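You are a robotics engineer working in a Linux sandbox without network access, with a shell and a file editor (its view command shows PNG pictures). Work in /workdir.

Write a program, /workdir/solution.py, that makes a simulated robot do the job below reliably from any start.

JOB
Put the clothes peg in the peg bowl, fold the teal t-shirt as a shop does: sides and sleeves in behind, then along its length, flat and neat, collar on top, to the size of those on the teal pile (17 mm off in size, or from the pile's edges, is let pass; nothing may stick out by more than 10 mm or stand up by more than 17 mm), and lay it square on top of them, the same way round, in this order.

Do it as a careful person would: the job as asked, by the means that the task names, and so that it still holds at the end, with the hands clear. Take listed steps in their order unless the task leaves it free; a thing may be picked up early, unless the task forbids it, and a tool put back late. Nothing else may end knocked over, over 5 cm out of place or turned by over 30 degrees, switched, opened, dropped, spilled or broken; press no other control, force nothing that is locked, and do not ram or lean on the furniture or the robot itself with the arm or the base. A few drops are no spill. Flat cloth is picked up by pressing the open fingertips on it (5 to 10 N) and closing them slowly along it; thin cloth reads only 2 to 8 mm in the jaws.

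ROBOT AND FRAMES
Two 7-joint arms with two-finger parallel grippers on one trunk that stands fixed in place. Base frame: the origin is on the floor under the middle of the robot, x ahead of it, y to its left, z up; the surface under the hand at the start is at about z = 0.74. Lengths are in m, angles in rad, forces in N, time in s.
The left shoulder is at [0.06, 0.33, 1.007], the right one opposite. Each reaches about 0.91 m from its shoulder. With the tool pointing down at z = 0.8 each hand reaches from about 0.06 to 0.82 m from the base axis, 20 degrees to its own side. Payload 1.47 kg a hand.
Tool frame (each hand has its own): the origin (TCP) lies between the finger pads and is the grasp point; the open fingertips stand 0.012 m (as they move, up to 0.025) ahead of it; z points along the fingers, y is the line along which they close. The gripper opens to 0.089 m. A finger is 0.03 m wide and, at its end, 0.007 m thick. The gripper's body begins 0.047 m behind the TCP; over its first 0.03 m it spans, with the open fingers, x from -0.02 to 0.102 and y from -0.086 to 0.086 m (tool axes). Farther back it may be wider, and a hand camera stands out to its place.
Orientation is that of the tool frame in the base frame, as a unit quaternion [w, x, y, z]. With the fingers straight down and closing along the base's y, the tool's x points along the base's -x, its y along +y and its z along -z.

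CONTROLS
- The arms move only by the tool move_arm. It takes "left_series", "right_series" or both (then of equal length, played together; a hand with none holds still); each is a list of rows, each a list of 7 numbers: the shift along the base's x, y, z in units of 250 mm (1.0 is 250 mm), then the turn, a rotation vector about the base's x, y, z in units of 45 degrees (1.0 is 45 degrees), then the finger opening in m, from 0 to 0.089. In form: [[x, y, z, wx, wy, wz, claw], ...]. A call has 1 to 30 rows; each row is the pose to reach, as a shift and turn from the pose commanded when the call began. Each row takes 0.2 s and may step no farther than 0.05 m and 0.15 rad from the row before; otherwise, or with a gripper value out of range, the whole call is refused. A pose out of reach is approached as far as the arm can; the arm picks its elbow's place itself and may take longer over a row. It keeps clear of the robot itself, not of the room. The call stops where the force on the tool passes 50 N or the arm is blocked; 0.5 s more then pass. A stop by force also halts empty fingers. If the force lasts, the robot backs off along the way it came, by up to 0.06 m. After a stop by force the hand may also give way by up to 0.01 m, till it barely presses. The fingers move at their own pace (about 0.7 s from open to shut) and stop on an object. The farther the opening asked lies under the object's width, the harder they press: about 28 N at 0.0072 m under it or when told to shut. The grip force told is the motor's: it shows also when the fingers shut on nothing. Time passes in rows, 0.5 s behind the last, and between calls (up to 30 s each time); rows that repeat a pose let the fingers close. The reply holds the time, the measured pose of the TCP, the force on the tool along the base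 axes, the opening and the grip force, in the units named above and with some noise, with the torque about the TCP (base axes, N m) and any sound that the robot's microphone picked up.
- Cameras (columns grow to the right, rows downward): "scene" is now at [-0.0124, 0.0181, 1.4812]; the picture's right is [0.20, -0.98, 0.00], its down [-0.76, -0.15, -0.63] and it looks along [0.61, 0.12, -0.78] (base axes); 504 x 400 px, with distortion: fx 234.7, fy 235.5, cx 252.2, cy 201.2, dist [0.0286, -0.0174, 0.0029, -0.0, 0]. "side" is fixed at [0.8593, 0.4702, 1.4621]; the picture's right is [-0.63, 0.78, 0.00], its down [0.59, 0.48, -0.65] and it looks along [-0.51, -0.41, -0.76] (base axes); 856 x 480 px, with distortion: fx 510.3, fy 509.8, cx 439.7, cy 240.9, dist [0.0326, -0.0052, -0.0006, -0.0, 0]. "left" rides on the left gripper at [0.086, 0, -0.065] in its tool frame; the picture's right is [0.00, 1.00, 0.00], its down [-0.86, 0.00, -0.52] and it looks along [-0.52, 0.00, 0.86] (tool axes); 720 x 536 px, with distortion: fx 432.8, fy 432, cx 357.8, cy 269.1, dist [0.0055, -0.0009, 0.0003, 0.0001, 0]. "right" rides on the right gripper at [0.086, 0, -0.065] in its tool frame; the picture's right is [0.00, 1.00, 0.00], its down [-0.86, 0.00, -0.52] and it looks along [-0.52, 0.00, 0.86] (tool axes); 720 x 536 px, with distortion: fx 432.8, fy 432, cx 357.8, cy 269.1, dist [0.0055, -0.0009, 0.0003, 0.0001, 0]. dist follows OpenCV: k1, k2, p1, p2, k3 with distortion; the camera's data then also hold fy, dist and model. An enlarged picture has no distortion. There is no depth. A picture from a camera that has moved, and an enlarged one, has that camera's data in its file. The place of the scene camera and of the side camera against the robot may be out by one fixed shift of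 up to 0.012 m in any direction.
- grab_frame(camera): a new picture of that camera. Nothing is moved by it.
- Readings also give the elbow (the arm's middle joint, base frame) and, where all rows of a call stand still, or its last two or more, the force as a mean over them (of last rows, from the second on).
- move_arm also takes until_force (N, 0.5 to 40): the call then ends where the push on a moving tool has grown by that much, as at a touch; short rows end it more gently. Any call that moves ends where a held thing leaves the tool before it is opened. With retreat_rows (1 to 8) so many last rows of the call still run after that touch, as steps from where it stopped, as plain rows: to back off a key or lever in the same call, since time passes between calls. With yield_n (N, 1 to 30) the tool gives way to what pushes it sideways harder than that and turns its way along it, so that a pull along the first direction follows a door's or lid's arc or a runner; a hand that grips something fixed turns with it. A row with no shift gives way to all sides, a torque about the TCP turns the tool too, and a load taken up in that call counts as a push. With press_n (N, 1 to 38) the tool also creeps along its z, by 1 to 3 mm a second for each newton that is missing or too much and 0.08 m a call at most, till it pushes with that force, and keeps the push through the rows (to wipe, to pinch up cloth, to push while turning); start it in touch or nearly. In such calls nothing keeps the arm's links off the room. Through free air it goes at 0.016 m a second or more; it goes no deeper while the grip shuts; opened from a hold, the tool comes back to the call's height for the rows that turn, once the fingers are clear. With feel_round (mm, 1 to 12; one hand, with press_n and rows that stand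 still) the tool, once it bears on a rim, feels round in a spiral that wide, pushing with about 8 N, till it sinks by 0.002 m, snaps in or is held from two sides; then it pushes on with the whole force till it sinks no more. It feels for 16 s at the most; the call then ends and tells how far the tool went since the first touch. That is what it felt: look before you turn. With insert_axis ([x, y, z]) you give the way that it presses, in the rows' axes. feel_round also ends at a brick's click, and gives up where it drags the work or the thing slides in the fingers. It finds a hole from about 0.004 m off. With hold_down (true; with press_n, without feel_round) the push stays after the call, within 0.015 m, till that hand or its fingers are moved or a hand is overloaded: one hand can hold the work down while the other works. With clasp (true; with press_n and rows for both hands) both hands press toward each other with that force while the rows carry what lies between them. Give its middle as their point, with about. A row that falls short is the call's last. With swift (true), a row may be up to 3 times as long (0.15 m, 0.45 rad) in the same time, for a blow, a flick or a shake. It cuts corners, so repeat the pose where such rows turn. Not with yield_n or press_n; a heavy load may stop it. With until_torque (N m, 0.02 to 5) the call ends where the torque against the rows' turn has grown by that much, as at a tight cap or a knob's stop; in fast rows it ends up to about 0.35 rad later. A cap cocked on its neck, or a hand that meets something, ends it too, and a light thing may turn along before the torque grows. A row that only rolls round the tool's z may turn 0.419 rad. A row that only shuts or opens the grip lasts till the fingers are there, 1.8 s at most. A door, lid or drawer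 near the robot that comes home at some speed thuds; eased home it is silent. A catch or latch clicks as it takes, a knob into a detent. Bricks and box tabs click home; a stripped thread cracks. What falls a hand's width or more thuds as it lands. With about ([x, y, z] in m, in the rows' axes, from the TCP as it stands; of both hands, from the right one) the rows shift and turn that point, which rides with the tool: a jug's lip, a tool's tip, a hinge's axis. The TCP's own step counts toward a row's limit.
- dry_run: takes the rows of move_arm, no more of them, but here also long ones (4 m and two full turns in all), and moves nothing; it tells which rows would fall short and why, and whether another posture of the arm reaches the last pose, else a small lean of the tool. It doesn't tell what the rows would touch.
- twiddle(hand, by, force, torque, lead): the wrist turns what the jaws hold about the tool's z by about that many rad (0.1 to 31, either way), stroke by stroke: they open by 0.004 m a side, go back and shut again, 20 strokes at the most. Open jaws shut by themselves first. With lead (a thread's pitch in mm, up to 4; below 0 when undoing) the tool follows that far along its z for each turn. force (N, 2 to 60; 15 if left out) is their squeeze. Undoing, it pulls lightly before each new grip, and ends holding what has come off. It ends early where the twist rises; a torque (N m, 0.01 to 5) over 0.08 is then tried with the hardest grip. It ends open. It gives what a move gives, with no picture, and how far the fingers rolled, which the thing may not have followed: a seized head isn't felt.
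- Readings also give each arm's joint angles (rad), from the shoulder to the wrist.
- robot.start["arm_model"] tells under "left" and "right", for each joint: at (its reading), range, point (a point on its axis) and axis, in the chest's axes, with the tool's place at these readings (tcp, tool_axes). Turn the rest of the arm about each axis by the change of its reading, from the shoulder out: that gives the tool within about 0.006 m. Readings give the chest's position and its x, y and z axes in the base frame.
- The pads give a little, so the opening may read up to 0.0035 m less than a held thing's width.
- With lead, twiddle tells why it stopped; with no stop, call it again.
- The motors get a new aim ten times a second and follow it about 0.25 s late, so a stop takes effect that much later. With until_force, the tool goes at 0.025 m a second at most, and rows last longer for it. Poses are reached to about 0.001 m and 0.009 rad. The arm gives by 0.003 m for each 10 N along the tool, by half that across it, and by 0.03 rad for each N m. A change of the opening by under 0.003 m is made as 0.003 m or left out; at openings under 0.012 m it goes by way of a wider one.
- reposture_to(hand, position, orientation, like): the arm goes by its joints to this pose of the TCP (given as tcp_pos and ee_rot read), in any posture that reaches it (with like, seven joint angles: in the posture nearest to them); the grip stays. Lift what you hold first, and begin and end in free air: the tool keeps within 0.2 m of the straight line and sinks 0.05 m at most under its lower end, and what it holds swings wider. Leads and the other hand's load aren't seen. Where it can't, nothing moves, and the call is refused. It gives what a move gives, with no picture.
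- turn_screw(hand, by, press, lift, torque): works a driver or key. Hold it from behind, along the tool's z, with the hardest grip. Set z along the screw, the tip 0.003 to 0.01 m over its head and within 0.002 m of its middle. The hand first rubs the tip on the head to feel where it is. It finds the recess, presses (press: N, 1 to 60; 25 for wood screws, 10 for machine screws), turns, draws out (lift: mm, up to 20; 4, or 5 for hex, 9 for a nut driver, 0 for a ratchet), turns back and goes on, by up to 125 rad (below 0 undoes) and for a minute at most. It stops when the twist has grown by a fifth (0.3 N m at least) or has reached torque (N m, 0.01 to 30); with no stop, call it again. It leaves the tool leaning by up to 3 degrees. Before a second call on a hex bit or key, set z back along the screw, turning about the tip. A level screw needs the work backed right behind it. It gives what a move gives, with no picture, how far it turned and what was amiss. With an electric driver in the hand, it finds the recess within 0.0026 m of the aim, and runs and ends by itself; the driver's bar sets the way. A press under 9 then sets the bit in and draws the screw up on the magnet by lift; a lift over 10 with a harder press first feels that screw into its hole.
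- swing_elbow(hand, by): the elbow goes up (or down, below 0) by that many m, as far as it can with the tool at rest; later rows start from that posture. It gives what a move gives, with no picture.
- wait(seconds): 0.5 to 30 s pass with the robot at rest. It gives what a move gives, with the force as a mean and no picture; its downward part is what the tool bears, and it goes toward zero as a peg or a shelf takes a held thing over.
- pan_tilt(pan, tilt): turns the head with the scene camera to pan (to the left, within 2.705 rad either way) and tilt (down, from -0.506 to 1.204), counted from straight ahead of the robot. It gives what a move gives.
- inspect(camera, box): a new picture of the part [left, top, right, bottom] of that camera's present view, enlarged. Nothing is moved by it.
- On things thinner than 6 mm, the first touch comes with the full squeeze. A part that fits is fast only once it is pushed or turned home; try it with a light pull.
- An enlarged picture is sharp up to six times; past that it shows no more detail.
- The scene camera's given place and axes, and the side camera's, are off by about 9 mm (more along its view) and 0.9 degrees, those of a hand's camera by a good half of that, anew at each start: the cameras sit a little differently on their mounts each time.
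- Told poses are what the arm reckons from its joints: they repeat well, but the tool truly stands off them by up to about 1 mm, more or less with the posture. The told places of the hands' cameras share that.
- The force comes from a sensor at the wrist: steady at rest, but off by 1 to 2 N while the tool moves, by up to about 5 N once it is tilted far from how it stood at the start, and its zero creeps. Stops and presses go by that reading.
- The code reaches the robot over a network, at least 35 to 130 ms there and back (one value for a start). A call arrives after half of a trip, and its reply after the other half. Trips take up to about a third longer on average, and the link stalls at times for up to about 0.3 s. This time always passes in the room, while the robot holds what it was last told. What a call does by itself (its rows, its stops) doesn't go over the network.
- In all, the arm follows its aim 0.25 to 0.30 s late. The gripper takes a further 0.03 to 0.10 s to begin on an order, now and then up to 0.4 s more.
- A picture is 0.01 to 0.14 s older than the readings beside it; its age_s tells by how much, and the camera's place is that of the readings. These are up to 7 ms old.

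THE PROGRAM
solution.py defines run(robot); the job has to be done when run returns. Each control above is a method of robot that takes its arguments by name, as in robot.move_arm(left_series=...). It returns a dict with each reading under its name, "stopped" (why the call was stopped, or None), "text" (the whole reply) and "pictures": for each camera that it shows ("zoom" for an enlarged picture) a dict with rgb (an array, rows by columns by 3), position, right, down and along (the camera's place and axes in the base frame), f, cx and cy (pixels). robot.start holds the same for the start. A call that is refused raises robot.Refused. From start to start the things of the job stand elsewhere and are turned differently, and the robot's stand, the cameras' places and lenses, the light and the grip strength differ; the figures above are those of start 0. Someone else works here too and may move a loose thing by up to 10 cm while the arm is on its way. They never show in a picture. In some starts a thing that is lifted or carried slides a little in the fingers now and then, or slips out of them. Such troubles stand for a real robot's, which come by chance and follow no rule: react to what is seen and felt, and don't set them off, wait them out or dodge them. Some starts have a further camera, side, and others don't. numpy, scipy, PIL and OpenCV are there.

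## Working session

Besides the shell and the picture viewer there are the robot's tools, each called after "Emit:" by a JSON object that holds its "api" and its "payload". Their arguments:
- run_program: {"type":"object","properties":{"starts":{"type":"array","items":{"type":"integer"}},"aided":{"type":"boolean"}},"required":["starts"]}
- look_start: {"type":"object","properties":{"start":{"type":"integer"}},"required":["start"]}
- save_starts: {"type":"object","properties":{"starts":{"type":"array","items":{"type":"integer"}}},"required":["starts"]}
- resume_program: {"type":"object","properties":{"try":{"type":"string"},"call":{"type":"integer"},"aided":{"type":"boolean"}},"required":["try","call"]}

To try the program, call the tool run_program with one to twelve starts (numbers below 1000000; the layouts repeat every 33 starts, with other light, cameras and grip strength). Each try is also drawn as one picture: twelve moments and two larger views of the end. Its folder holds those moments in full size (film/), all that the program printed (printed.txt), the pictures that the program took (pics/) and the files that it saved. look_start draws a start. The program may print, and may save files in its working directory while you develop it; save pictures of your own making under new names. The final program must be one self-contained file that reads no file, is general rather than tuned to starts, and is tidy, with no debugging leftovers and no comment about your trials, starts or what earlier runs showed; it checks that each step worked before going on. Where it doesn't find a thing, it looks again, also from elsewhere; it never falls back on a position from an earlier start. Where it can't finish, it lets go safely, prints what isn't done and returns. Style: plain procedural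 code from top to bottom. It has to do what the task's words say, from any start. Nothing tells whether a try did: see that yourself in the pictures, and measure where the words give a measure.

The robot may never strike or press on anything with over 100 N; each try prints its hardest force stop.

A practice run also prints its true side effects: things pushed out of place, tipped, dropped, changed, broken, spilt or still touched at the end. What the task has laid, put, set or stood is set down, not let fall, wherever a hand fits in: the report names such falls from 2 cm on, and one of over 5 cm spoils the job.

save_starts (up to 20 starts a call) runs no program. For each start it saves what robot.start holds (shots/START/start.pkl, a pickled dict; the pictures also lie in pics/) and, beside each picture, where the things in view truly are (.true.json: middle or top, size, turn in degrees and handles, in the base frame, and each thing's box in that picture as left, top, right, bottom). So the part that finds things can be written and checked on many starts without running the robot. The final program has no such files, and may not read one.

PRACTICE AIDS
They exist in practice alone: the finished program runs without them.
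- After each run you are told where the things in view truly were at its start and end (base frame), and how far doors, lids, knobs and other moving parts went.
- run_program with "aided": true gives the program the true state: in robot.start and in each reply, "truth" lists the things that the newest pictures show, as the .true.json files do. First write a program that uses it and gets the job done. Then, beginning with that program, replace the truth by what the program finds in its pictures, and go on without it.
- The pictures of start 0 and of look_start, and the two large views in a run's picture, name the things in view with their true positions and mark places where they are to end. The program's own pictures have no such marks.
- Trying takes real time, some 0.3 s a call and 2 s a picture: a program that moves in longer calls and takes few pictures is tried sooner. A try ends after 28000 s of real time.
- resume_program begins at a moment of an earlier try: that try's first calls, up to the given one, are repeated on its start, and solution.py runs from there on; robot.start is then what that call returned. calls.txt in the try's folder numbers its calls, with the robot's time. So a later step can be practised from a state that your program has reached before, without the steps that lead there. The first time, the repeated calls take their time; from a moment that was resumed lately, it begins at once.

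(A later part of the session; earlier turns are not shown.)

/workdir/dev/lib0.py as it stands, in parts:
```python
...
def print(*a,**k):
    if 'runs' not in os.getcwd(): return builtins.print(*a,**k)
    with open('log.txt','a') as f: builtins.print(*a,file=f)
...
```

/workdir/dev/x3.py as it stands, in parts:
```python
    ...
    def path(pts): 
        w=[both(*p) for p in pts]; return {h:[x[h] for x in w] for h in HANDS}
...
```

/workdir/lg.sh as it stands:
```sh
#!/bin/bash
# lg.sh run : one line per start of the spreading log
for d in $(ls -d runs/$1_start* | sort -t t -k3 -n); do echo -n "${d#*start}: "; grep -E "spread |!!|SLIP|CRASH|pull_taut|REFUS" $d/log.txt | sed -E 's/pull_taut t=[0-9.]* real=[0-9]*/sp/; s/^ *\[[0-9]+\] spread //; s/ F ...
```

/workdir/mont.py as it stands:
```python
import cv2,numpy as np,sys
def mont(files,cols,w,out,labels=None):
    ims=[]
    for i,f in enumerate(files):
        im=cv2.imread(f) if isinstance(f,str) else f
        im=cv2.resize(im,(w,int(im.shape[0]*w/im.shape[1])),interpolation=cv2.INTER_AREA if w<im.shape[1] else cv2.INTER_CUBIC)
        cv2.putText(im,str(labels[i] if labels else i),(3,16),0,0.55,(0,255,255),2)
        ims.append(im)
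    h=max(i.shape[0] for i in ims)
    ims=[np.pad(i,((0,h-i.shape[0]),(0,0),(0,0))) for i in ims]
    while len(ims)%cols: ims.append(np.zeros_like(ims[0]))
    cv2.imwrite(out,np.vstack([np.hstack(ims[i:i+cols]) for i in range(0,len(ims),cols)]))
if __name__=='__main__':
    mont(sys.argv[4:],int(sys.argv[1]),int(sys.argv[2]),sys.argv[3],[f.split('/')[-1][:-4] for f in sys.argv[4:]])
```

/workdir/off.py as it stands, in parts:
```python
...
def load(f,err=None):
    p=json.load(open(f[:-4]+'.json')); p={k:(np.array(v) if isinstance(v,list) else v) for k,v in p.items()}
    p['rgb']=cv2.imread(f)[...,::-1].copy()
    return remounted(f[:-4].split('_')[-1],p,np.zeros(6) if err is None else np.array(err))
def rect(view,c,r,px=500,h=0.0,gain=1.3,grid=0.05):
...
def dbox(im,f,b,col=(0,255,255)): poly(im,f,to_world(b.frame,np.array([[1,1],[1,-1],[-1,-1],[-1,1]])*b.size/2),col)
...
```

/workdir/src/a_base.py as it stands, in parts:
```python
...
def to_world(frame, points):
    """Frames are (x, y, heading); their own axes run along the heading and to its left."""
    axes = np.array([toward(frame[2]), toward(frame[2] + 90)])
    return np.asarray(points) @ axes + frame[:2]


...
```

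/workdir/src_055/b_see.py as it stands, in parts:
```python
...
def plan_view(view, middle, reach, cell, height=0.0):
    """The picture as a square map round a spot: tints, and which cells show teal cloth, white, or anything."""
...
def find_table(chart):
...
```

Emit:
{"api": "run_program", "payload": {"starts": [100,101,107,111,119,122,124,102,103,112,128,109], "aided": true}}

```text
start 100: the program ran to its end; ended at 680 s after 379 calls; force stops 0; side effects: smock pile was pushed out of place; picture: runs/058_start100/film.png
truly, at the start (base frame, m): clothes peg middle [0.424, -0.166, 0.746], turned -18.0 degrees; peg bowl middle [0.454, -0.592, 0.763], turned -89.0 degrees; teal t-shirt middle [0.648, -0.133, 0.766], its own corners (two of the hem, then the upper outer ends) [[0.666, -0.138, 0.741], [0.626, -0.084, 0.741], [0.6, -0.051, 0.745], [0.722, -0.198, 0.741]], the middle of its top edge [0.634, -0.019, 0.741], 24% lying open
truly, at the end (base frame, m): clothes peg middle [0.454, -0.589, 0.752], turned -34.0 degrees; peg bowl middle [0.454, -0.592, 0.763], turned -89.0 degrees; teal t-shirt middle [0.738, -0.45, 0.803], its own corners (two of the hem, then the upper outer ends) [[0.822, -0.409, 0.783], [0.744, -0.471, 0.783], [0.758, -0.457, 0.803], [0.711, -0.493, 0.812]], the middle of its top edge [0.834, -0.514, 0.783], 22% lying open; folded teal t-shirt middle [0.786, -0.45, 0.771], turned -53.0 degrees; folded teal t-shirt middle [0.789, -0.446, 0.75], turned -54.0 degrees

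start 101: the program ran to its end; ended at 630 s after 332 calls; force stops 0; side effects: none; picture: runs/058_start101/film.png
truly, at the start (base frame, m): clothes peg middle [0.372, 0.355, 0.746], turned 178.0 degrees; peg bowl middle [0.356, 0.196, 0.763], turned -95.0 degrees; teal t-shirt middle [0.51, 0.526, 0.766], its own corners (two of the hem, then the upper outer ends) [[0.528, 0.522, 0.741], [0.486, 0.574, 0.741], [0.459, 0.606, 0.745], [0.586, 0.464, 0.741]], the middle of its top edge [0.492, 0.64, 0.741], 24% lying open; folded teal t-shirt middle [0.568, 0.284, 0.771], turned -78.0 degrees; folded teal t-shirt middle [0.579, 0.296, 0.75], turned -81.0 degrees
truly, at the end (base frame, m): clothes peg middle [0.346, 0.201, 0.752], turned 156.0 degrees; peg bowl middle [0.354, 0.197, 0.763], turned -95.0 degrees; teal t-shirt middle [0.573, 0.29, 0.793], its own corners (two of the hem, then the upper outer ends) [[0.683, 0.344, 0.788], [0.683, 0.258, 0.787], [0.59, 0.316, 0.795], [0.627, 0.259, 0.79]], the middle of its top edge [0.679, 0.33, 0.788], 27% lying open; folded teal t-shirt middle [0.59, 0.29, 0.771], turned -75.0 degrees; folded teal t-shirt middle [0.599, 0.299, 0.75], turned -77.0 degrees

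start 107: the program ran to its end; ended at 572 s after 309 calls; force stops 0; side effects: smock pile was pushed out of place; smock pile was pushed out of place; picture: runs/058_start107/film.png
truly, at the start (base frame, m): clothes peg middle [0.472, 0.344, 0.746], turned 70.0 degrees; peg bowl middle [0.43, -0.084, 0.763], turned -25.0 degrees; teal t-shirt middle [0.674, 0.333, 0.766], its own corners (two of the hem, then the upper outer ends) [[0.692, 0.327, 0.741], [0.655, 0.382, 0.741], [0.631, 0.417, 0.745], [0.744, 0.263, 0.741]], the middle of its top edge [0.667, 0.447, 0.741], 24% lying open
truly, at the end (base frame, m): clothes peg middle [0.46, -0.13, 0.752], turned -58.0 degrees; peg bowl middle [0.46, -0.129, 0.763], turned -35.0 degrees; teal t-shirt middle [0.615, 0.155, 0.745], its own corners (two of the hem, then the upper outer ends) [[0.392, 0.001, 0.749], [0.399, 0.31, 0.75], [0.717, 0.306, 0.741], [0.703, -0.035, 0.744]], the middle of its top edge [0.818, 0.151, 0.743], 93% lying open

start 111: the program ran to its end; ended at 892 s after 466 calls; force stops 0; side effects: none; picture: runs/058_start111/film.png
truly, at the start (base frame, m): clothes peg middle [0.554, 0.238, 0.746], turned 94.0 degrees; peg bowl middle [0.49, -0.061, 0.763], turned -7.0 degrees; teal t-shirt middle [0.691, 0.379, 0.766], its own corners (two of the hem, then the upper outer ends) [[0.707, 0.368, 0.741], [0.687, 0.432, 0.741], [0.674, 0.472, 0.745], [0.74, 0.292, 0.741]], the middle of its top edge [0.717, 0.491, 0.741], 24% lying open; folded teal t-shirt middle [0.757, 0.122, 0.771], turned -86.0 degrees; folded teal t-shirt middle [0.769, 0.129, 0.75], turned -89.0 degrees
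truly, at the end (base frame, m): clothes peg middle [0.491, -0.063, 0.752], turned 138.0 degrees; peg bowl middle [0.49, -0.061, 0.763], turned -7.0 degrees; teal t-shirt middle [0.701, 0.146, 0.796], its own corners (two of the hem, then the upper outer ends) [[0.772, 0.168, 0.783], [0.77, 0.113, 0.79], [0.733, 0.188, 0.803], [0.741, 0.146, 0.788]], the middle of its top edge [0.826, 0.148, 0.783], 27% lying open; folded teal t-shirt middle [0.739, 0.126, 0.771], turned -82.0 degrees; folded teal t-shirt middle [0.751, 0.127, 0.75], turned -85.0 degrees

start 119: the program ran to its end; ended at 870 s after 480 calls; force stops 0; side effects: none; picture: runs/058_start119/film.png
truly, at the start (base frame, m): clothes peg middle [0.509, 0.198, 0.746], turned -177.0 degrees; peg bowl middle [0.498, -0.03, 0.763], turned 81.0 degrees; teal t-shirt middle [0.657, 0.331, 0.766], its own corners (two of the hem, then the upper outer ends) [[0.673, 0.321, 0.741], [0.651, 0.384, 0.741], [0.636, 0.423, 0.745], [0.709, 0.247, 0.741]], the middle of its top edge [0.678, 0.444, 0.741], 24% lying open
truly, at the end (base frame, m): clothes peg middle [0.49, -0.025, 0.752], turned 141.0 degrees; peg bowl middle [0.497, -0.03, 0.763], turned 81.0 degrees; teal t-shirt middle [0.769, -0.084, 0.795], its own corners (two of the hem, then the upper outer ends) [[0.876, -0.1, 0.784], [0.832, -0.146, 0.783], [0.806, -0.076, 0.795], [0.792, -0.132, 0.796]], the middle of its top edge [0.875, -0.114, 0.784], 26% lying open

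start 122: the program ran to its end; ended at 593 s after 337 calls; force stops 0; side effects: none; picture: runs/058_start122/film.png
truly, at the start (base frame, m): clothes peg middle [0.333, 0.377, 0.746], turned -102.0 degrees; peg bowl middle [0.304, 0.243, 0.763], turned 107.0 degrees; teal t-shirt middle [0.484, 0.686, 0.766], its own corners (two of the hem, then the upper outer ends) [[0.503, 0.687, 0.741], [0.449, 0.727, 0.741], [0.415, 0.752, 0.745], [0.573, 0.643, 0.741]], the middle of its top edge [0.439, 0.792, 0.741], 24% lying open; folded teal t-shirt middle [0.574, 0.405, 0.771], turned -104.0 degrees; folded teal t-shirt middle [0.583, 0.405, 0.75], turned -106.0 degrees
truly, at the end (base frame, m): clothes peg middle [0.289, 0.27, 0.752], turned 159.0 degrees; peg bowl middle [0.285, 0.276, 0.763], turned 108.0 degrees; teal t-shirt middle [0.544, 0.405, 0.794], its own corners (two of the hem, then the upper outer ends) [[0.644, 0.41, 0.783], [0.613, 0.329, 0.783], [0.59, 0.395, 0.801], [0.541, 0.349, 0.793]], the middle of its top edge [0.662, 0.382, 0.783], 26% lying open; folded teal t-shirt middle [0.566, 0.399, 0.771], turned -105.0 degrees; folded teal t-shirt middle [0.58, 0.39, 0.75], turned -107.0 degrees; wrapped clay block middle [0.345, -0.61, 0.759], turned -86.0 degrees; tool pack middle [0.41, -0.475, 0.752], turned -2.0 degrees

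start 124: the program ran to its end; ended at 590 s after 335 calls; force stops 0; side effects: smock pile was pushed out of place; smock pile was pushed out of place; picture: runs/058_start124/film.png
truly, at the start (base frame, m): clothes peg middle [0.476, -0.195, 0.746], turned -96.0 degrees; peg bowl middle [0.387, -0.428, 0.763], turned 103.0 degrees; teal t-shirt middle [0.549, 0.022, 0.766], its own corners (two of the hem, then the upper outer ends) [[0.564, 0.011, 0.741], [0.546, 0.075, 0.741], [0.534, 0.115, 0.745], [0.594, -0.066, 0.741]], the middle of its top edge [0.578, 0.133, 0.741], 24% lying open; folded teal t-shirt middle [0.694, -0.362, 0.771], turned -117.0 degrees; folded teal t-shirt middle [0.703, -0.358, 0.75], turned -119.0 degrees
truly, at the end (base frame, m): clothes peg middle [0.381, -0.426, 0.752], turned 163.0 degrees; peg bowl middle [0.387, -0.428, 0.763], turned 103.0 degrees; teal t-shirt middle [0.784, -0.39, 0.795], its own corners (two of the hem, then the upper outer ends) [[0.865, -0.275, 0.785], [0.879, -0.393, 0.784], [0.771, -0.39, 0.796], [0.812, -0.425, 0.8]], the middle of its top edge [0.887, -0.342, 0.783], 26% lying open; folded teal t-shirt middle [0.798, -0.378, 0.771], turned -67.0 degrees; folded teal t-shirt middle [0.791, -0.316, 0.75], turned -58.0 degrees

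start 102: the program ran to its end; ended at 603 s after 342 calls; force stops 0; side effects: none; picture: runs/058_start102/film.png
truly, at the start (base frame, m): clothes peg middle [0.325, 0.102, 0.746], turned 24.0 degrees; peg bowl middle [0.348, -0.108, 0.763], turned -179.0 degrees; teal t-shirt middle [0.579, 0.292, 0.766], its own corners (two of the hem, then the upper outer ends) [[0.598, 0.293, 0.741], [0.544, 0.332, 0.741], [0.509, 0.356, 0.745], [0.669, 0.252, 0.741]], the middle of its top edge [0.532, 0.397, 0.741], 24% lying open; folded teal t-shirt middle [0.565, 0.041, 0.771], turned -74.0 degrees; folded teal t-shirt middle [0.574, 0.052, 0.75], turned -77.0 degrees
truly, at the end (base frame, m): clothes peg middle [0.345, -0.11, 0.752], turned 38.0 degrees; peg bowl middle [0.348, -0.108, 0.763], turned -179.0 degrees; teal t-shirt middle [0.538, 0.031, 0.796], its own corners (two of the hem, then the upper outer ends) [[0.618, 0.117, 0.786], [0.586, 0.011, 0.795], [0.563, 0.034, 0.806], [0.572, 0.021, 0.801]], the middle of its top edge [0.657, 0.056, 0.783], 28% lying open

start 103: the program ran to its end; ended at 208 s after 120 calls; force stops 0; side effects: smock on the floor; picture: runs/058_start103/film.png
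truly, at the start (base frame, m): clothes peg middle [0.471, 0.173, 0.746], turned -159.0 degrees; peg bowl middle [0.399, -0.183, 0.763], turned -86.0 degrees; teal t-shirt middle [0.593, 0.287, 0.766], its own corners (two of the hem, then the upper outer ends) [[0.611, 0.281, 0.741], [0.574, 0.337, 0.741], [0.551, 0.372, 0.745], [0.662, 0.217, 0.741]], the middle of its top edge [0.587, 0.402, 0.741], 24% lying open; folded teal t-shirt middle [0.628, -0.036, 0.771], turned -83.0 degrees; folded teal t-shirt middle [0.64, -0.027, 0.75], turned -86.0 degrees
truly, at the end (base frame, m): clothes peg middle [0.396, -0.182, 0.752], turned 124.0 degrees; peg bowl middle [0.399, -0.183, 0.763], turned -86.0 degrees; teal t-shirt middle [0.242, 0.351, 0.013], its own corners (two of the hem, then the upper outer ends) [[0.297, 0.253, 0.006], [0.102, 0.245, 0.017], [0.037, 0.332, 0.002], [0.356, 0.348, 0.002]], the middle of its top edge [0.234, 0.486, 0.002], 47% lying open

start 112: the program ran to its end; ended at 607 s after 350 calls; force stops 0; side effects: none; picture: runs/058_start112/film.png
truly, at the start (base frame, m): clothes peg middle [0.406, 0.039, 0.746], turned -83.0 degrees; peg bowl middle [0.34, -0.184, 0.763], turned 71.0 degrees; teal t-shirt middle [0.569, 0.187, 0.766], its own corners (two of the hem, then the upper outer ends) [[0.584, 0.176, 0.741], [0.566, 0.24, 0.741], [0.554, 0.28, 0.745], [0.614, 0.099, 0.741]], the middle of its top edge [0.598, 0.298, 0.741], 23% lying open; folded teal t-shirt middle [0.595, -0.239, 0.771], turned -79.0 degrees; folded teal t-shirt middle [0.606, -0.227, 0.75], turned -82.0 degrees
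truly, at the end (base frame, m): clothes peg middle [0.341, -0.186, 0.752], turned -62.0 degrees; peg bowl middle [0.34, -0.184, 0.763], turned 71.0 degrees; teal t-shirt middle [0.575, -0.239, 0.795], its own corners (two of the hem, then the upper outer ends) [[0.665, -0.189, 0.783], [0.653, -0.25, 0.783], [0.608, -0.213, 0.802], [0.621, -0.282, 0.797]], the middle of its top edge [0.691, -0.227, 0.783], 27% lying open

start 128: the program ran to its end; ended at 564 s after 319 calls; force stops 0; side effects: none; picture: runs/058_start128/film.png
truly, at the start (base frame, m): clothes peg middle [0.382, -0.087, 0.746], turned -93.0 degrees; peg bowl middle [0.341, -0.202, 0.763], turned -89.0 degrees; teal t-shirt middle [0.484, 0.192, 0.766], its own corners (two of the hem, then the upper outer ends) [[0.501, 0.183, 0.741], [0.477, 0.245, 0.741], [0.461, 0.284, 0.745], [0.538, 0.109, 0.741]], the middle of its top edge [0.503, 0.306, 0.741], 24% lying open; folded teal t-shirt middle [0.62, -0.206, 0.771], turned -56.0 degrees; folded teal t-shirt middle [0.624, -0.201, 0.75], turned -59.0 degrees
truly, at the end (base frame, m): clothes peg middle [0.342, -0.205, 0.752], turned -63.0 degrees; peg bowl middle [0.341, -0.202, 0.763], turned -89.0 degrees; teal t-shirt middle [0.595, -0.212, 0.794], its own corners (two of the hem, then the upper outer ends) [[0.59, -0.077, 0.742], [0.736, -0.229, 0.783], [0.616, -0.205, 0.805], [0.608, -0.174, 0.787]], the middle of its top edge [0.711, -0.169, 0.783], 30% lying open

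start 109: the program ran to its end; ended at 623 s after 351 calls; force stops 0; side effects: none; picture: runs/058_start109/film.png
truly, at the start (base frame, m): clothes peg middle [0.441, 0.096, 0.746], turned 53.0 degrees; peg bowl middle [0.409, -0.155, 0.763], turned -12.0 degrees; teal t-shirt middle [0.669, 0.21, 0.766], its own corners (two of the hem, then the upper outer ends) [[0.684, 0.198, 0.741], [0.671, 0.263, 0.741], [0.662, 0.304, 0.745], [0.708, 0.119, 0.741]], the middle of its top edge [0.707, 0.318, 0.741], 24% lying open; folded teal t-shirt middle [0.662, -0.105, 0.771], turned -72.0 degrees; folded teal t-shirt middle [0.671, -0.095, 0.75], turned -74.0 degrees
truly, at the end (base frame, m): clothes peg middle [0.41, -0.154, 0.752], turned 27.0 degrees; peg bowl middle [0.409, -0.155, 0.763], turned -12.0 degrees; teal t-shirt middle [0.635, -0.112, 0.794], its own corners (two of the hem, then the upper outer ends) [[0.72, -0.068, 0.783], [0.747, -0.122, 0.783], [0.648, -0.072, 0.799], [0.671, -0.144, 0.79]], the middle of its top edge [0.739, -0.065, 0.784], 26% lying open
```

```bash
cd /workdir; ./lg.sh 058; python3 fin.py 058 250 6 abc
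```

```text
100: None 0;string 1;sp 0.46;ends 1;sp 0.305;hem 1 0.0003;!!669 move_arm None l [0.22, 0.599, 1.01] F[0.1, -0;!!670 move_arm None l [0.22, 0.6, 1.01] F[0.5, -0.6;!!671 move_arm None l [0.22, 0.599, 1.01] F[-0.1, -;!!672 move_arm None l [0.22, 0.599, 1.01] F[0.2, -0;

101: None 0;string 1;sp 0.475;ends 1;sp 0.305;hem 1 0.0;

102: None 0;string 1;sp 0.445;ends 1;sp 0.305;hem 1 0.0005;

103: REFUSED reposture_to it found no way there; nothing moved;None 0;string 1;sp 0.445;CRASH File "solution.py", line 1529, in run | File "solution.py", line;

107: None 0;string 1;sp 0.475;ends 1;sp 0.49;ends 2;sp 0.3;hem 1 0.0179;sp 0.305;hem 2 0.0044;sp 0.3;!!424 move_arm None l [0.41, 0.311, 0.748] F[1.2, 0;hem 3 0.0043;None 4;None 5;CRASH File "solution.py", line 1529, in run | File "solution.py", line;

109: None 0;string 1;sp 0.445;ends 1;sp 0.49;ends 2;sp 0.305;hem 1 0.0;

111: None 0;string 1;sp 0.445;ends 1;sp 0.46;ends 2;SLIP lay_by_hem 0.0039 0.03;string 1;sp 0.475;ends 1;sp 0.46;ends 2;sp 0.305;hem 1 0.0003;

112: None 0;string 1;sp 0.43;ends 1;sp 0.475;ends 2;sp 0.29;hem 1 0.0;

119: None 0;string 1;sp 0.445;ends 1;SLIP lay_by_hem 0.0037 0.0301;string 1;sp 0.49;ends 1;SLIP lay_by_ends 0.0025 0.0301;string 2;sp 0.49;ends 1;sp 0.3;hem 1 0.0;

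122: None 0;string 1;sp 0.445;ends 1;sp 0.3;hem 1 0.0;

124: None 0;string 1;sp 0.46;ends 1;sp 0.475;ends 2;sp 0.3;hem 1 0.0002;

128: None 0;string 1;sp 0.475;ends 1;sp 0.305;hem 1 0.0;
```

View /workdir/v/a.png

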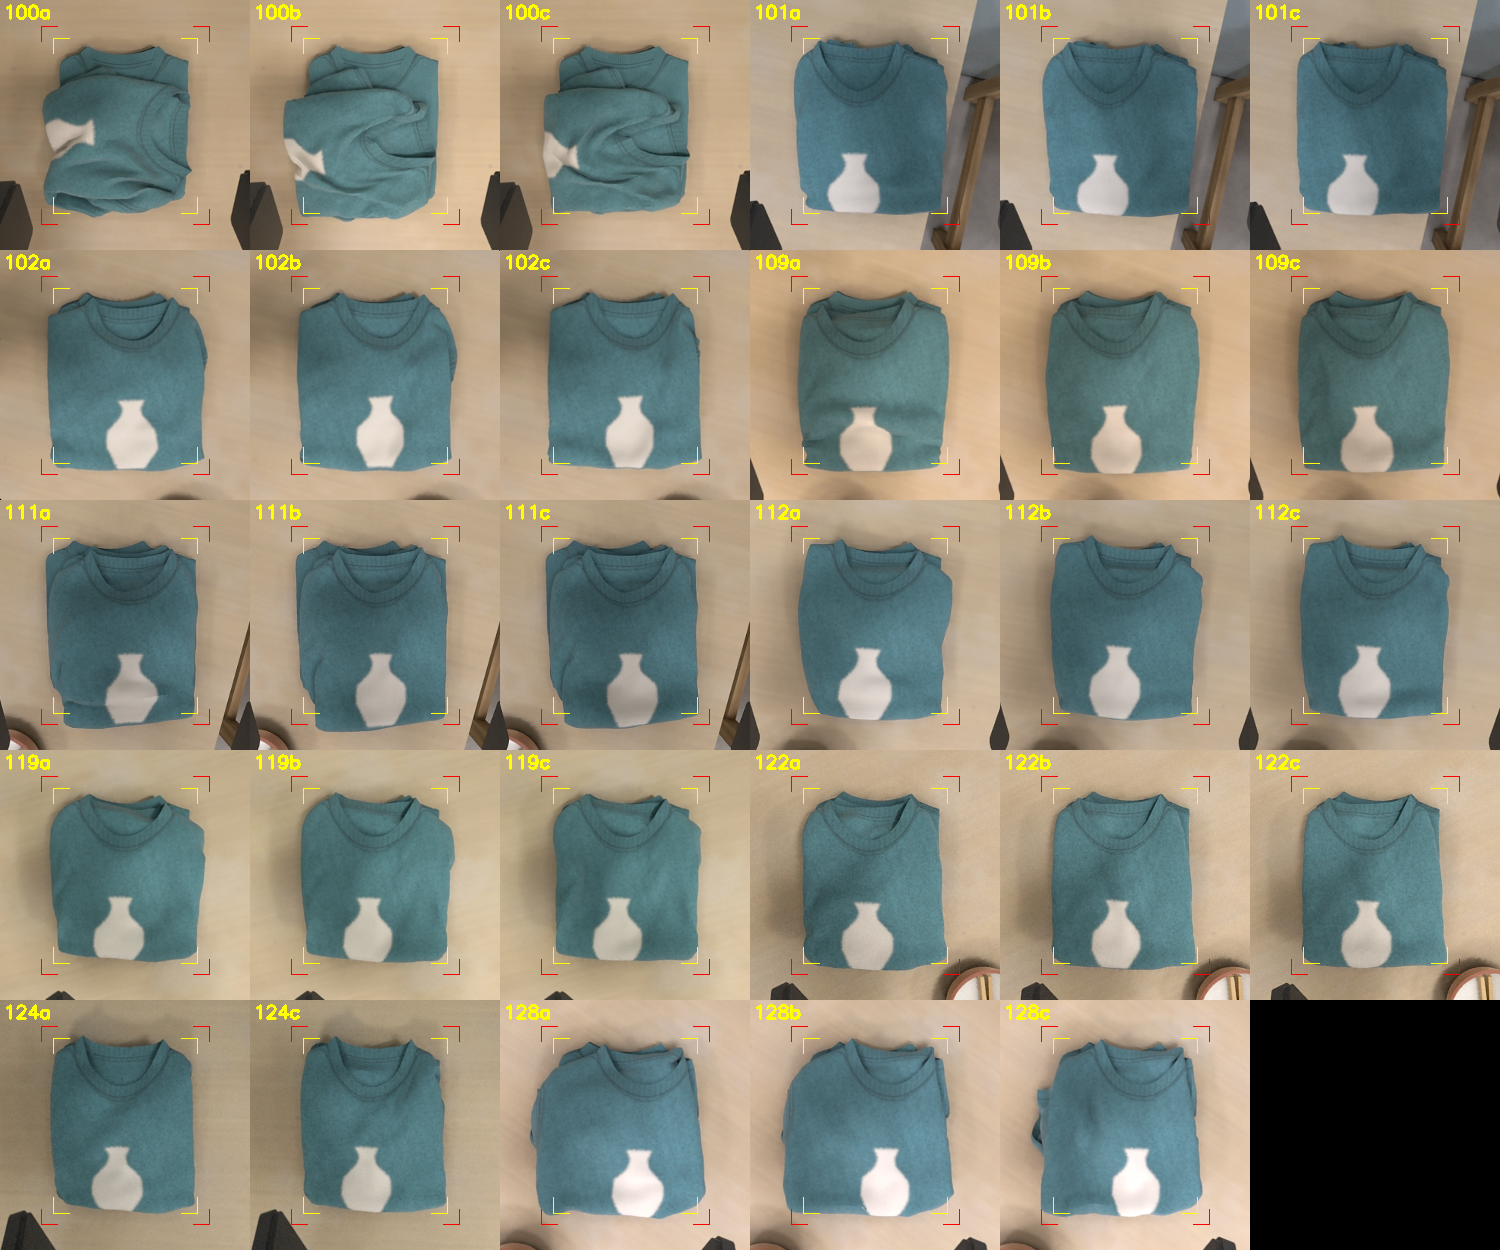

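```bash
cd /workdir; cut -c1-220 runs/058_start103/log.txt; echo; grep -vE "pinch|hem |neck |   T " runs/058_start107/log.txt | cut -c1-260; echo; grep -E "shift|pushed|PILE|box|!!|END|over" runs/058_start100/log.txt | cut -c1-230
```

```text
REFUSED reposture_to it found no way there; nothing moved
MARK peg t=94.9 real=88 l[0.367, -0.136, 0.999] w0.0888 r[0.601, -0.045, 1.019] w0.0888
   T  [[0.611, 0.281, 0.741], [0.574, 0.337, 0.741], [0.551, 0.372, 0.745], [0.662, 0.217, 0.741]] [0.587, 0.402, 0.741] 0.24 0.813
PILE start [0.626, -0.036, 5.908] ([0.628, -0.036, 0.771], -83.0) ([0.64, -0.027, 0.75], -86.0)
  [105] spread None 0 False None
  pinch l [0.688, 0.194] 133 -> [0.675, 0.207, 0.746] F 3.8 w 0.0028
trail t=130.1 real=230 [0.47, 0.5, -105.0]
  [137] spread string 1 False None
  pinch l [0.46, 0.444] -112 -> [0.456, 0.43, 0.746] F 4.0 w 0.0025
  pinch r [0.344, 0.013] 83 -> [0.347, 0.029, 0.744] F 5.0 w 0.0017
  pinch r [0.344, 0.015] 83 -> [0.346, 0.033, 0.744] F 4.5 w 0.0017
  pinch r [0.345, 0.019] 83 -> [0.347, 0.04, 0.744] F 5.1 w 0.0031
pull_taut t=184.6 real=569 0.445
lay_by_ends t=195.1 real=655 [0.28, 0.34, -10.0]
CRASH File "solution.py", line 1529, in run | File "solution.py", line 1556, in run | File "solution.py", line 1514, in g | File "solution.py", line 1104, in spread_shirt | File "solution.py", line 982, in find_shirt | F

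MARK peg t=78.3 real=74 l[0.748, 0.081, 1.02] w0.0887 r[0.221, -0.6, 1.01] w0.0887
PILE start [0.774, 0.073, -26.094] ([0.775, 0.073, 0.771], -116.0) ([0.784, 0.077, 0.75], -119.0)
  [84] shift [0.774, 0.073, -26.094] [0.651, -0.178, -26.094] 5.1843 4.5862
  [124] pushed [0.651, -0.178, -26.094] [0.736, -0.196, 9.999]
PILE pushed [0.736, -0.196, 9.999] ([0.731, -0.203, 0.771], -80.0) ([0.746, -0.133, 0.75], -75.0)
  [124] spread None 0 False None
trail t=151.0 real=280 [0.5, 0.54, -90.0]
  [158] spread string 1 False None
pull_taut t=195.1 real=520 0.475
lay_by_ends t=205.5 real=589 [0.4, 0.28, -10.0]
  [221] spread ends 1 False None
pull_taut t=257.4 real=796 0.49
lay_by_ends t=266.3 real=842 [0.4, 0.28, -10.0]
  [281] spread ends 2 False None
pull_taut t=311.1 real=1000 0.3
pull_taut t=361.6 real=1222 0.305
pull_taut t=413.0 real=1423 0.3
[1489s sim 424.7] !! move_arm None l [0.41, 0.311, 0.748] F[1.2, 0.0, 1.1] w0.0301 | r [0.385, 0.008, 0.753] F[-0.6, 0.6, 1.8] w0.0301 ["left hand out of reach, approached as far as the arm can: row 1 (row 1: the arm would meet the robot's body; s"]
  [487] spread None 4 False None
  [534] spread None 5 False None
CRASH File "solution.py", line 1529, in run | File "solution.py", line 1556, in run | File "solution.py", line 1514, in g | File "solution.py", line 1135, in spread_shirt | <run_path>.Unfinished: the shirt could not be spread flat

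PILE start [0.702, -0.537, -13.24] ([0.704, -0.539, 0.771], -103.0) ([0.713, -0.54, 0.75], -106.0)
  [92] shift [0.702, -0.537, -13.24] [0.7, -0.377, -13.24] 8.5799 5.3267
  [136] pushed [0.7, -0.377, -13.24] [0.715, -0.371, -10.314]
PILE pushed [0.715, -0.371, -10.314] ([0.717, -0.372, 0.771], -102.0) ([0.726, -0.377, 0.75], -102.0)
  [356] box [0.595, 0.033, 6.534] [0.43, 0.174] 0.8545
  [375] box [0.604, -0.008, 1.471] [0.42, 0.181] 0.8258
  [407] box [0.734, -0.004, 4.351] [0.208, 0.172] 0.8665
  [429] box [0.558, -0.119, -189.36] [0.185, 0.204] 0.8192
  [442] box [0.532, -0.101, -156.131] [0.185, 0.202] 0.8253
  [445] shift [0.715, -0.37, -11.082] [0.742, -0.295, -0.682] 185.2634 42.0537
  [460] pushed [0.742, -0.295, -0.682] [0.733, -0.287, 0.792]
PILE pushed [0.733, -0.287, 0.792] ([0.734, -0.288, 0.771], -89.0) ([0.746, -0.284, 0.75], -89.0)
END a corners [[-98, 96], [-95, -68], [41, -88], [48, 89]] own [[57, 15], [-45, 10], [-22, 10], [-82, 23]] neck [-12, -82] top 0.844 pile ([1, -1], -89.0)
  [580] over [0.003, 0.027, 0.028, 0.011, 0.012] [-0.006, -0.005, -0.004, -0.003, -0.002] [0.019, 0.019, 0.014, 0.012, 0.002] [0.003, 0.003, -0.003, 0.003, -0.004]
END pat corners [[-122, 96], [-104, -72], [28, -73], [30, 111]] own [[56, 16], [-46, 11], [-28, 16], [-91, 18]] neck [-1, -73] top 0.835 pile ([1, -1], -89.0)
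END b corners [[-122, 96], [-104, -72], [28, -73], [30, 111]] own [[56, 16], [-46, 11], [-28, 16], [-91, 18]] neck [-1, -73] top 0.835 pile ([1, -1], -89.0)
  [634] over [0.003, 0.013, 0.014, 0.007, 0.007] [-0.006, -0.004, -0.003, -0.002, -0.002] [0.007, 0.008, 0.001, 0.0, -0.002] [0.004, 0.004, -0.002, 0.004, -0.004]
END c corners [[-116, 90], [-103, -74], [27, -77], [38, 98]] own [[55, 11], [-45, 10], [-23, 13], [-82, 15]] neck [-2, -78] top 0.839 pile ([1, -1], -89.0)
  [660] pushed [0.715, -0.37, -11.082] [0.666, -0.338, -154.526]
PILE pushed [0.666, -0.338, -154.526] ([0.717, -0.384, 0.771], -104.0) ([0.725, -0.388, 0.75], -104.0)
[2360s sim 669.7] !! move_arm None l [0.22, 0.599, 1.01] F[0.1, -0.6, -0.7] w0.0352 | r [0.657, -0.475, 0.737] F[-2.6, 2.7, 4.8] w0.0808 ['right hand out of reach, approached as far as the arm can: row 19 (row 19: joint 7 at its e
[2364s sim 670.5] !! move_arm None l [0.22, 0.6, 1.01] F[0.5, -0.6, -0.5] w0.0352 | r [0.657, -0.476, 0.737] F[-3.0, 1.8, 4.6] w0.0808 ['right hand out of reach, approached as far as the arm can: row 1 (row 1: joint 7 at its end (
[2370s sim 671.5] !! move_arm None l [0.22, 0.599, 1.01] F[-0.1, -0.9, -0.6] w0.0352 | r [0.657, -0.477, 0.776] F[-1.0, -0.2, -0.2] w0.0795 ['right hand out of reach, approached as far as the arm can: row 2 (row 2: joint 7 at its 
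[2375s sim 672.5] !! move_arm None l [0.22, 0.599, 1.01] F[0.2, -0.9, -0.6] w0.0352 | r [0.657, -0.479, 0.793] F[-0.9, -0.4, 0.3] w0.0795 ['right hand out of reach, approached as far as the arm can: row 1 (row 1: joint 7 at its en
  [680] pushed [0.702, -0.537, -13.24] [0.716, -0.459, -114.793]
PILE pushed [0.716, -0.459, -114.793] ([0.786, -0.45, 0.771], -53.0) ([0.789, -0.446, 0.75], -54.0)
```

View /workdir/runs/058_start103/film.png

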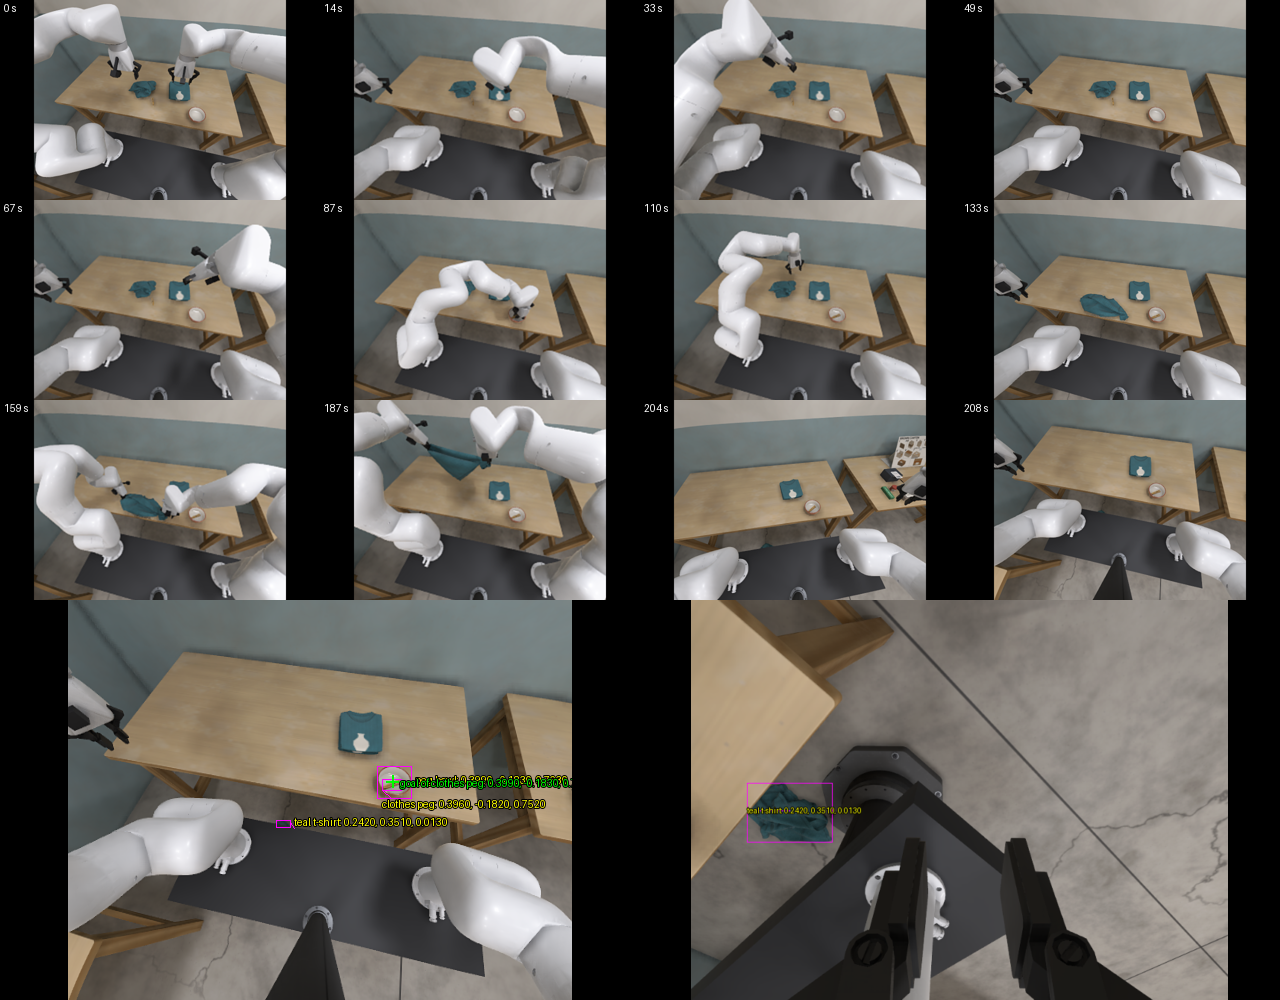

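```bash
cd /workdir; python3 - <<'E'
from off import *
for s in (103,):
    L=pickle.load(open(f'runs/058_start{s}/lay.pkl','rb')); T=L['table']; print(T, to_world(T.frame,[[-T.size[0]/2,v] for v in (-.3,0,.3)]))
E
tail -22 runs/058_start103/calls.txt | cut -c1-150; ls runs/058_start103/pics | tail -12 | tr '\n' ' '; ls runs/058_start103/film; grep -E "shift|pushed|PILE|box|!!|END|over" runs/058_start124/log.txt | cut -c1-200
```

```text
namespace(frame=array([0.6064, 0.25  , 0.    ]), size=array([0.8272, 1.5   ])) [[ 0.1928 -0.05  ]
 [ 0.1928  0.25  ]
 [ 0.1928  0.55  ]]
98 177.5 s move_arm
99 179.1 s move_arm
100 179.9 s move_arm
101 180.9 s move_arm
102 181.8 s move_arm
103 182.9 s move_arm
104 183.7 s move_arm
105 184.6 s move_arm
106 187.0 s move_arm
107 188.2 s wait
108 193.1 s move_arm
109 195.1 s move_arm
110 198.3 s reposture_to
111 201.6 s reposture_to
112 202.7 s pan_tilt
113 202.8 s grab_frame
114 204.2 s pan_tilt
115 204.4 s grab_frame
116 206.0 s pan_tilt
117 206.1 s grab_frame
118 207.5 s pan_tilt
119 207.7 s grab_frame
094_scene.json 094_scene.png 097_left.json 097_left.png 139_scene.json 139_scene.png 141_scene.json 141_scene.png 143_scene.json 143_scene.png 145_scene.json 145_scene.png 00_0s.png
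01_14s.png
02_33s.png
03_49s.png
04_67s.png
05_87s.png
06_110s.png
07_133s.png
08_159s.png
09_187s.png
10_204s.png
11_208s.png
PILE start [0.698, -0.362, -26.095] ([0.694, -0.362, 0.771], -117.0) ([0.703, -0.358, 0.75], -119.0)
  [353] box [0.546, 0.023, 0.934] [0.414, 0.173] 0.8889
  [385] box [0.669, 0.026, -2.657] [0.195, 0.173] 0.8875
  [407] box [0.5, 0.039, 136.607] [0.209, 0.175] 0.853
  [420] box [0.491, 0.032, 167.888] [0.21, 0.176] 0.847
  [424] shift [0.698, -0.362, -26.002] [0.763, -0.089, -1.002] 246.6409 4.2243
  [443] pushed [0.763, -0.089, -1.002] [0.762, -0.083, 0.994]
PILE pushed [0.762, -0.083, 0.994] ([0.759, -0.083, 0.771], -90.0) ([0.769, -0.08, 0.75], -90.0)
END a corners [[-98, 87], [-102, -90], [84, -74], [103, 75]] own [[106, 65], [61, -38], [-26, 3], [-6, -43]] neck [97, 1] top 0.828 pile ([-3, 0], -90.0)
  [558] over [0.002, 0.004, 0.003, 0.002, 0.001] [-0.001, -0.003, -0.001, -0.001, -0.004] [-0.002, -0.003, 0.003, 0.002, -0.0] [-0.0, -0.0, -0.006, 0.001, -0.002]
END pat corners [[-96, 91], [-109, -89], [82, -76], [102, 82]] own [[106, 72], [69, -45], [-28, 3], [-4, -45]] neck [98, 0] top 0.823 pile ([-3, 0], -90.0)
END c corners [[-96, 91], [-109, -89], [82, -76], [102, 82]] own [[106, 72], [69, -45], [-28, 3], [-4, -45]] neck [98, 0] top 0.823 pile ([-3, 0], -90.0)
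  [590] pushed [0.698, -0.362, -26.002] [0.793, -0.374, 25.235]
PILE pushed [0.793, -0.374, 25.235] ([0.798, -0.378, 0.771], -67.0) ([0.791, -0.316, 0.75], -58.0)
```

```bash
cd /workdir; cat > t15.py <<'E'
from off import *
for d in sorted(glob.glob('runs/05[458]_start*')):
    if not os.path.exists(d+'/lay.pkl'): continue
    L=pickle.load(open(d+'/lay.pkl','rb')); T=L['table']; s=int(d.split('start')[1]); R=pickle.load(open('lays.pkl','rb'))[s%33]['table']
    fr=lambda T:to_world(T.frame,[-T.size[0]/2,0])[0]
    print(s,np.round(T.size,2),round(T.frame[2],1),round(fr(T),3),round(fr(T)-fr(R),3),end=' | ')
d='runs/058_start103'; ims=[]
fs=sorted(glob.glob(d+'/pics/*.png')); print([f.split('/')[-1] for f in fs[:14]])
v=load([f for f in fs if 'scene' in f][1]); ch=plan_view(v,(0.7,0.2),1.2,0.004,0.0)
im,f=rect(v,(0.6,0.2),0.9,600,grid=0.1); T=find_table(ch); dbox(im,f,T)
for p in ch.xy[ch.wood][::7]:
    q=f(p)
    if 0<=q[0]<600 and 0<=q[1]<600: im[q[1],q[0]]=(0,255,0)
ims.append(im)
for g in [f for f in fs if 'left' in f or 'right' in f][2:10:3]:
    v=load(g); im,f=rect(v,(0.6,0.2),0.9,600,grid=0.1); dbox(im,f,T); ims.append(im)
cv2.imwrite('v/a.png',np.hstack(ims[:3]))
E
python3 t15.py
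```

```text
11 [0.73 1.51] 0.0 0.212 0.023 | 14 [0.73 1.5 ] 0.2 0.209 -0.007 | 24 [0.73 1.49] 0.0 0.31 0.018 | 26 [0.73 1.49] 0.0 0.26 0.01 | 37 [0.72 1.49] 0.1 0.314 0.006 | 43 [0.77 1.56] 0.3 0.36 0.005 | 46 [0.74 1.51] -0.5 0.266 0.008 | 50 [0.73 1.49] -0.1 0.262 -0.005 | 62 [0.75 1.53] -0.0 0.264 0.008 | 63 [0.75 1.52] -0.0 0.363 0.029 | 94 [0.74 1.49] -0.0 0.312 0.02 | 98 [0.72 1.47] 0.2 0.212 0.024 | 14 [0.73 1.5 ] 0.1 0.21 -0.006 | 24 [0.73 1.49] 0.1 0.31 0.018 | 26 [0.73 1.5 ] -0.1 0.261 0.011 | 28 [0.72 1.48] 0.0 0.311 0.02 | 37 [0.72 1.49] -0.0 0.315 0.007 | 46 [0.74 1.51] -0.5 0.267 0.009 | 62 [0.75 1.53] -0.0 0.264 0.008 | 63 [0.75 1.52] -0.0 0.362 0.029 | 76 [0.75 1.52] -0.2 0.363 0.008 | 83 [0.72 1.48] -0.1 0.261 -0.006 | 84 [0.75 1.52] 0.2 0.313 0.004 | 93 [0.77 1.55] -0.1 0.363 0.019 | 100 [0.75 1.52] -0.4 0.362 0.034 | 101 [0.73 1.49] 0.1 0.261 -0.0 | 102 [0.72 1.48] 0.2 0.261 0.009 | 103 [0.83 1.5 ] 0.0 0.193 -0.115 | 107 [0.76 1.55] -0.1 0.362 -0.014 | 109 [0.75 1.51] 0.1 0.36 0.006 | 111 [0.73 1.49] -0.2 0.413 -0.01 | 112 [0.74 1.53] -0.3 0.263 0.005 | 119 [0.75 1.53] 0.2 0.411 0.05 | 122 [0.76 1.47] -0.3 0.264 0.014 | 124 [0.73 1.49] 0.3 0.314 0.022 | 128 [0.77 1.55] 0.4 0.258 0.002 | ['000_left.png', '000_right.png', '000_scene.png', '000_side.png', '005_scene.png', '009_right.png', '011_right.png', '014_right.png', '016_right.png', '021_left.png', '024_left.png', '026_left.png', '029_left.png', '033_right.png']
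```

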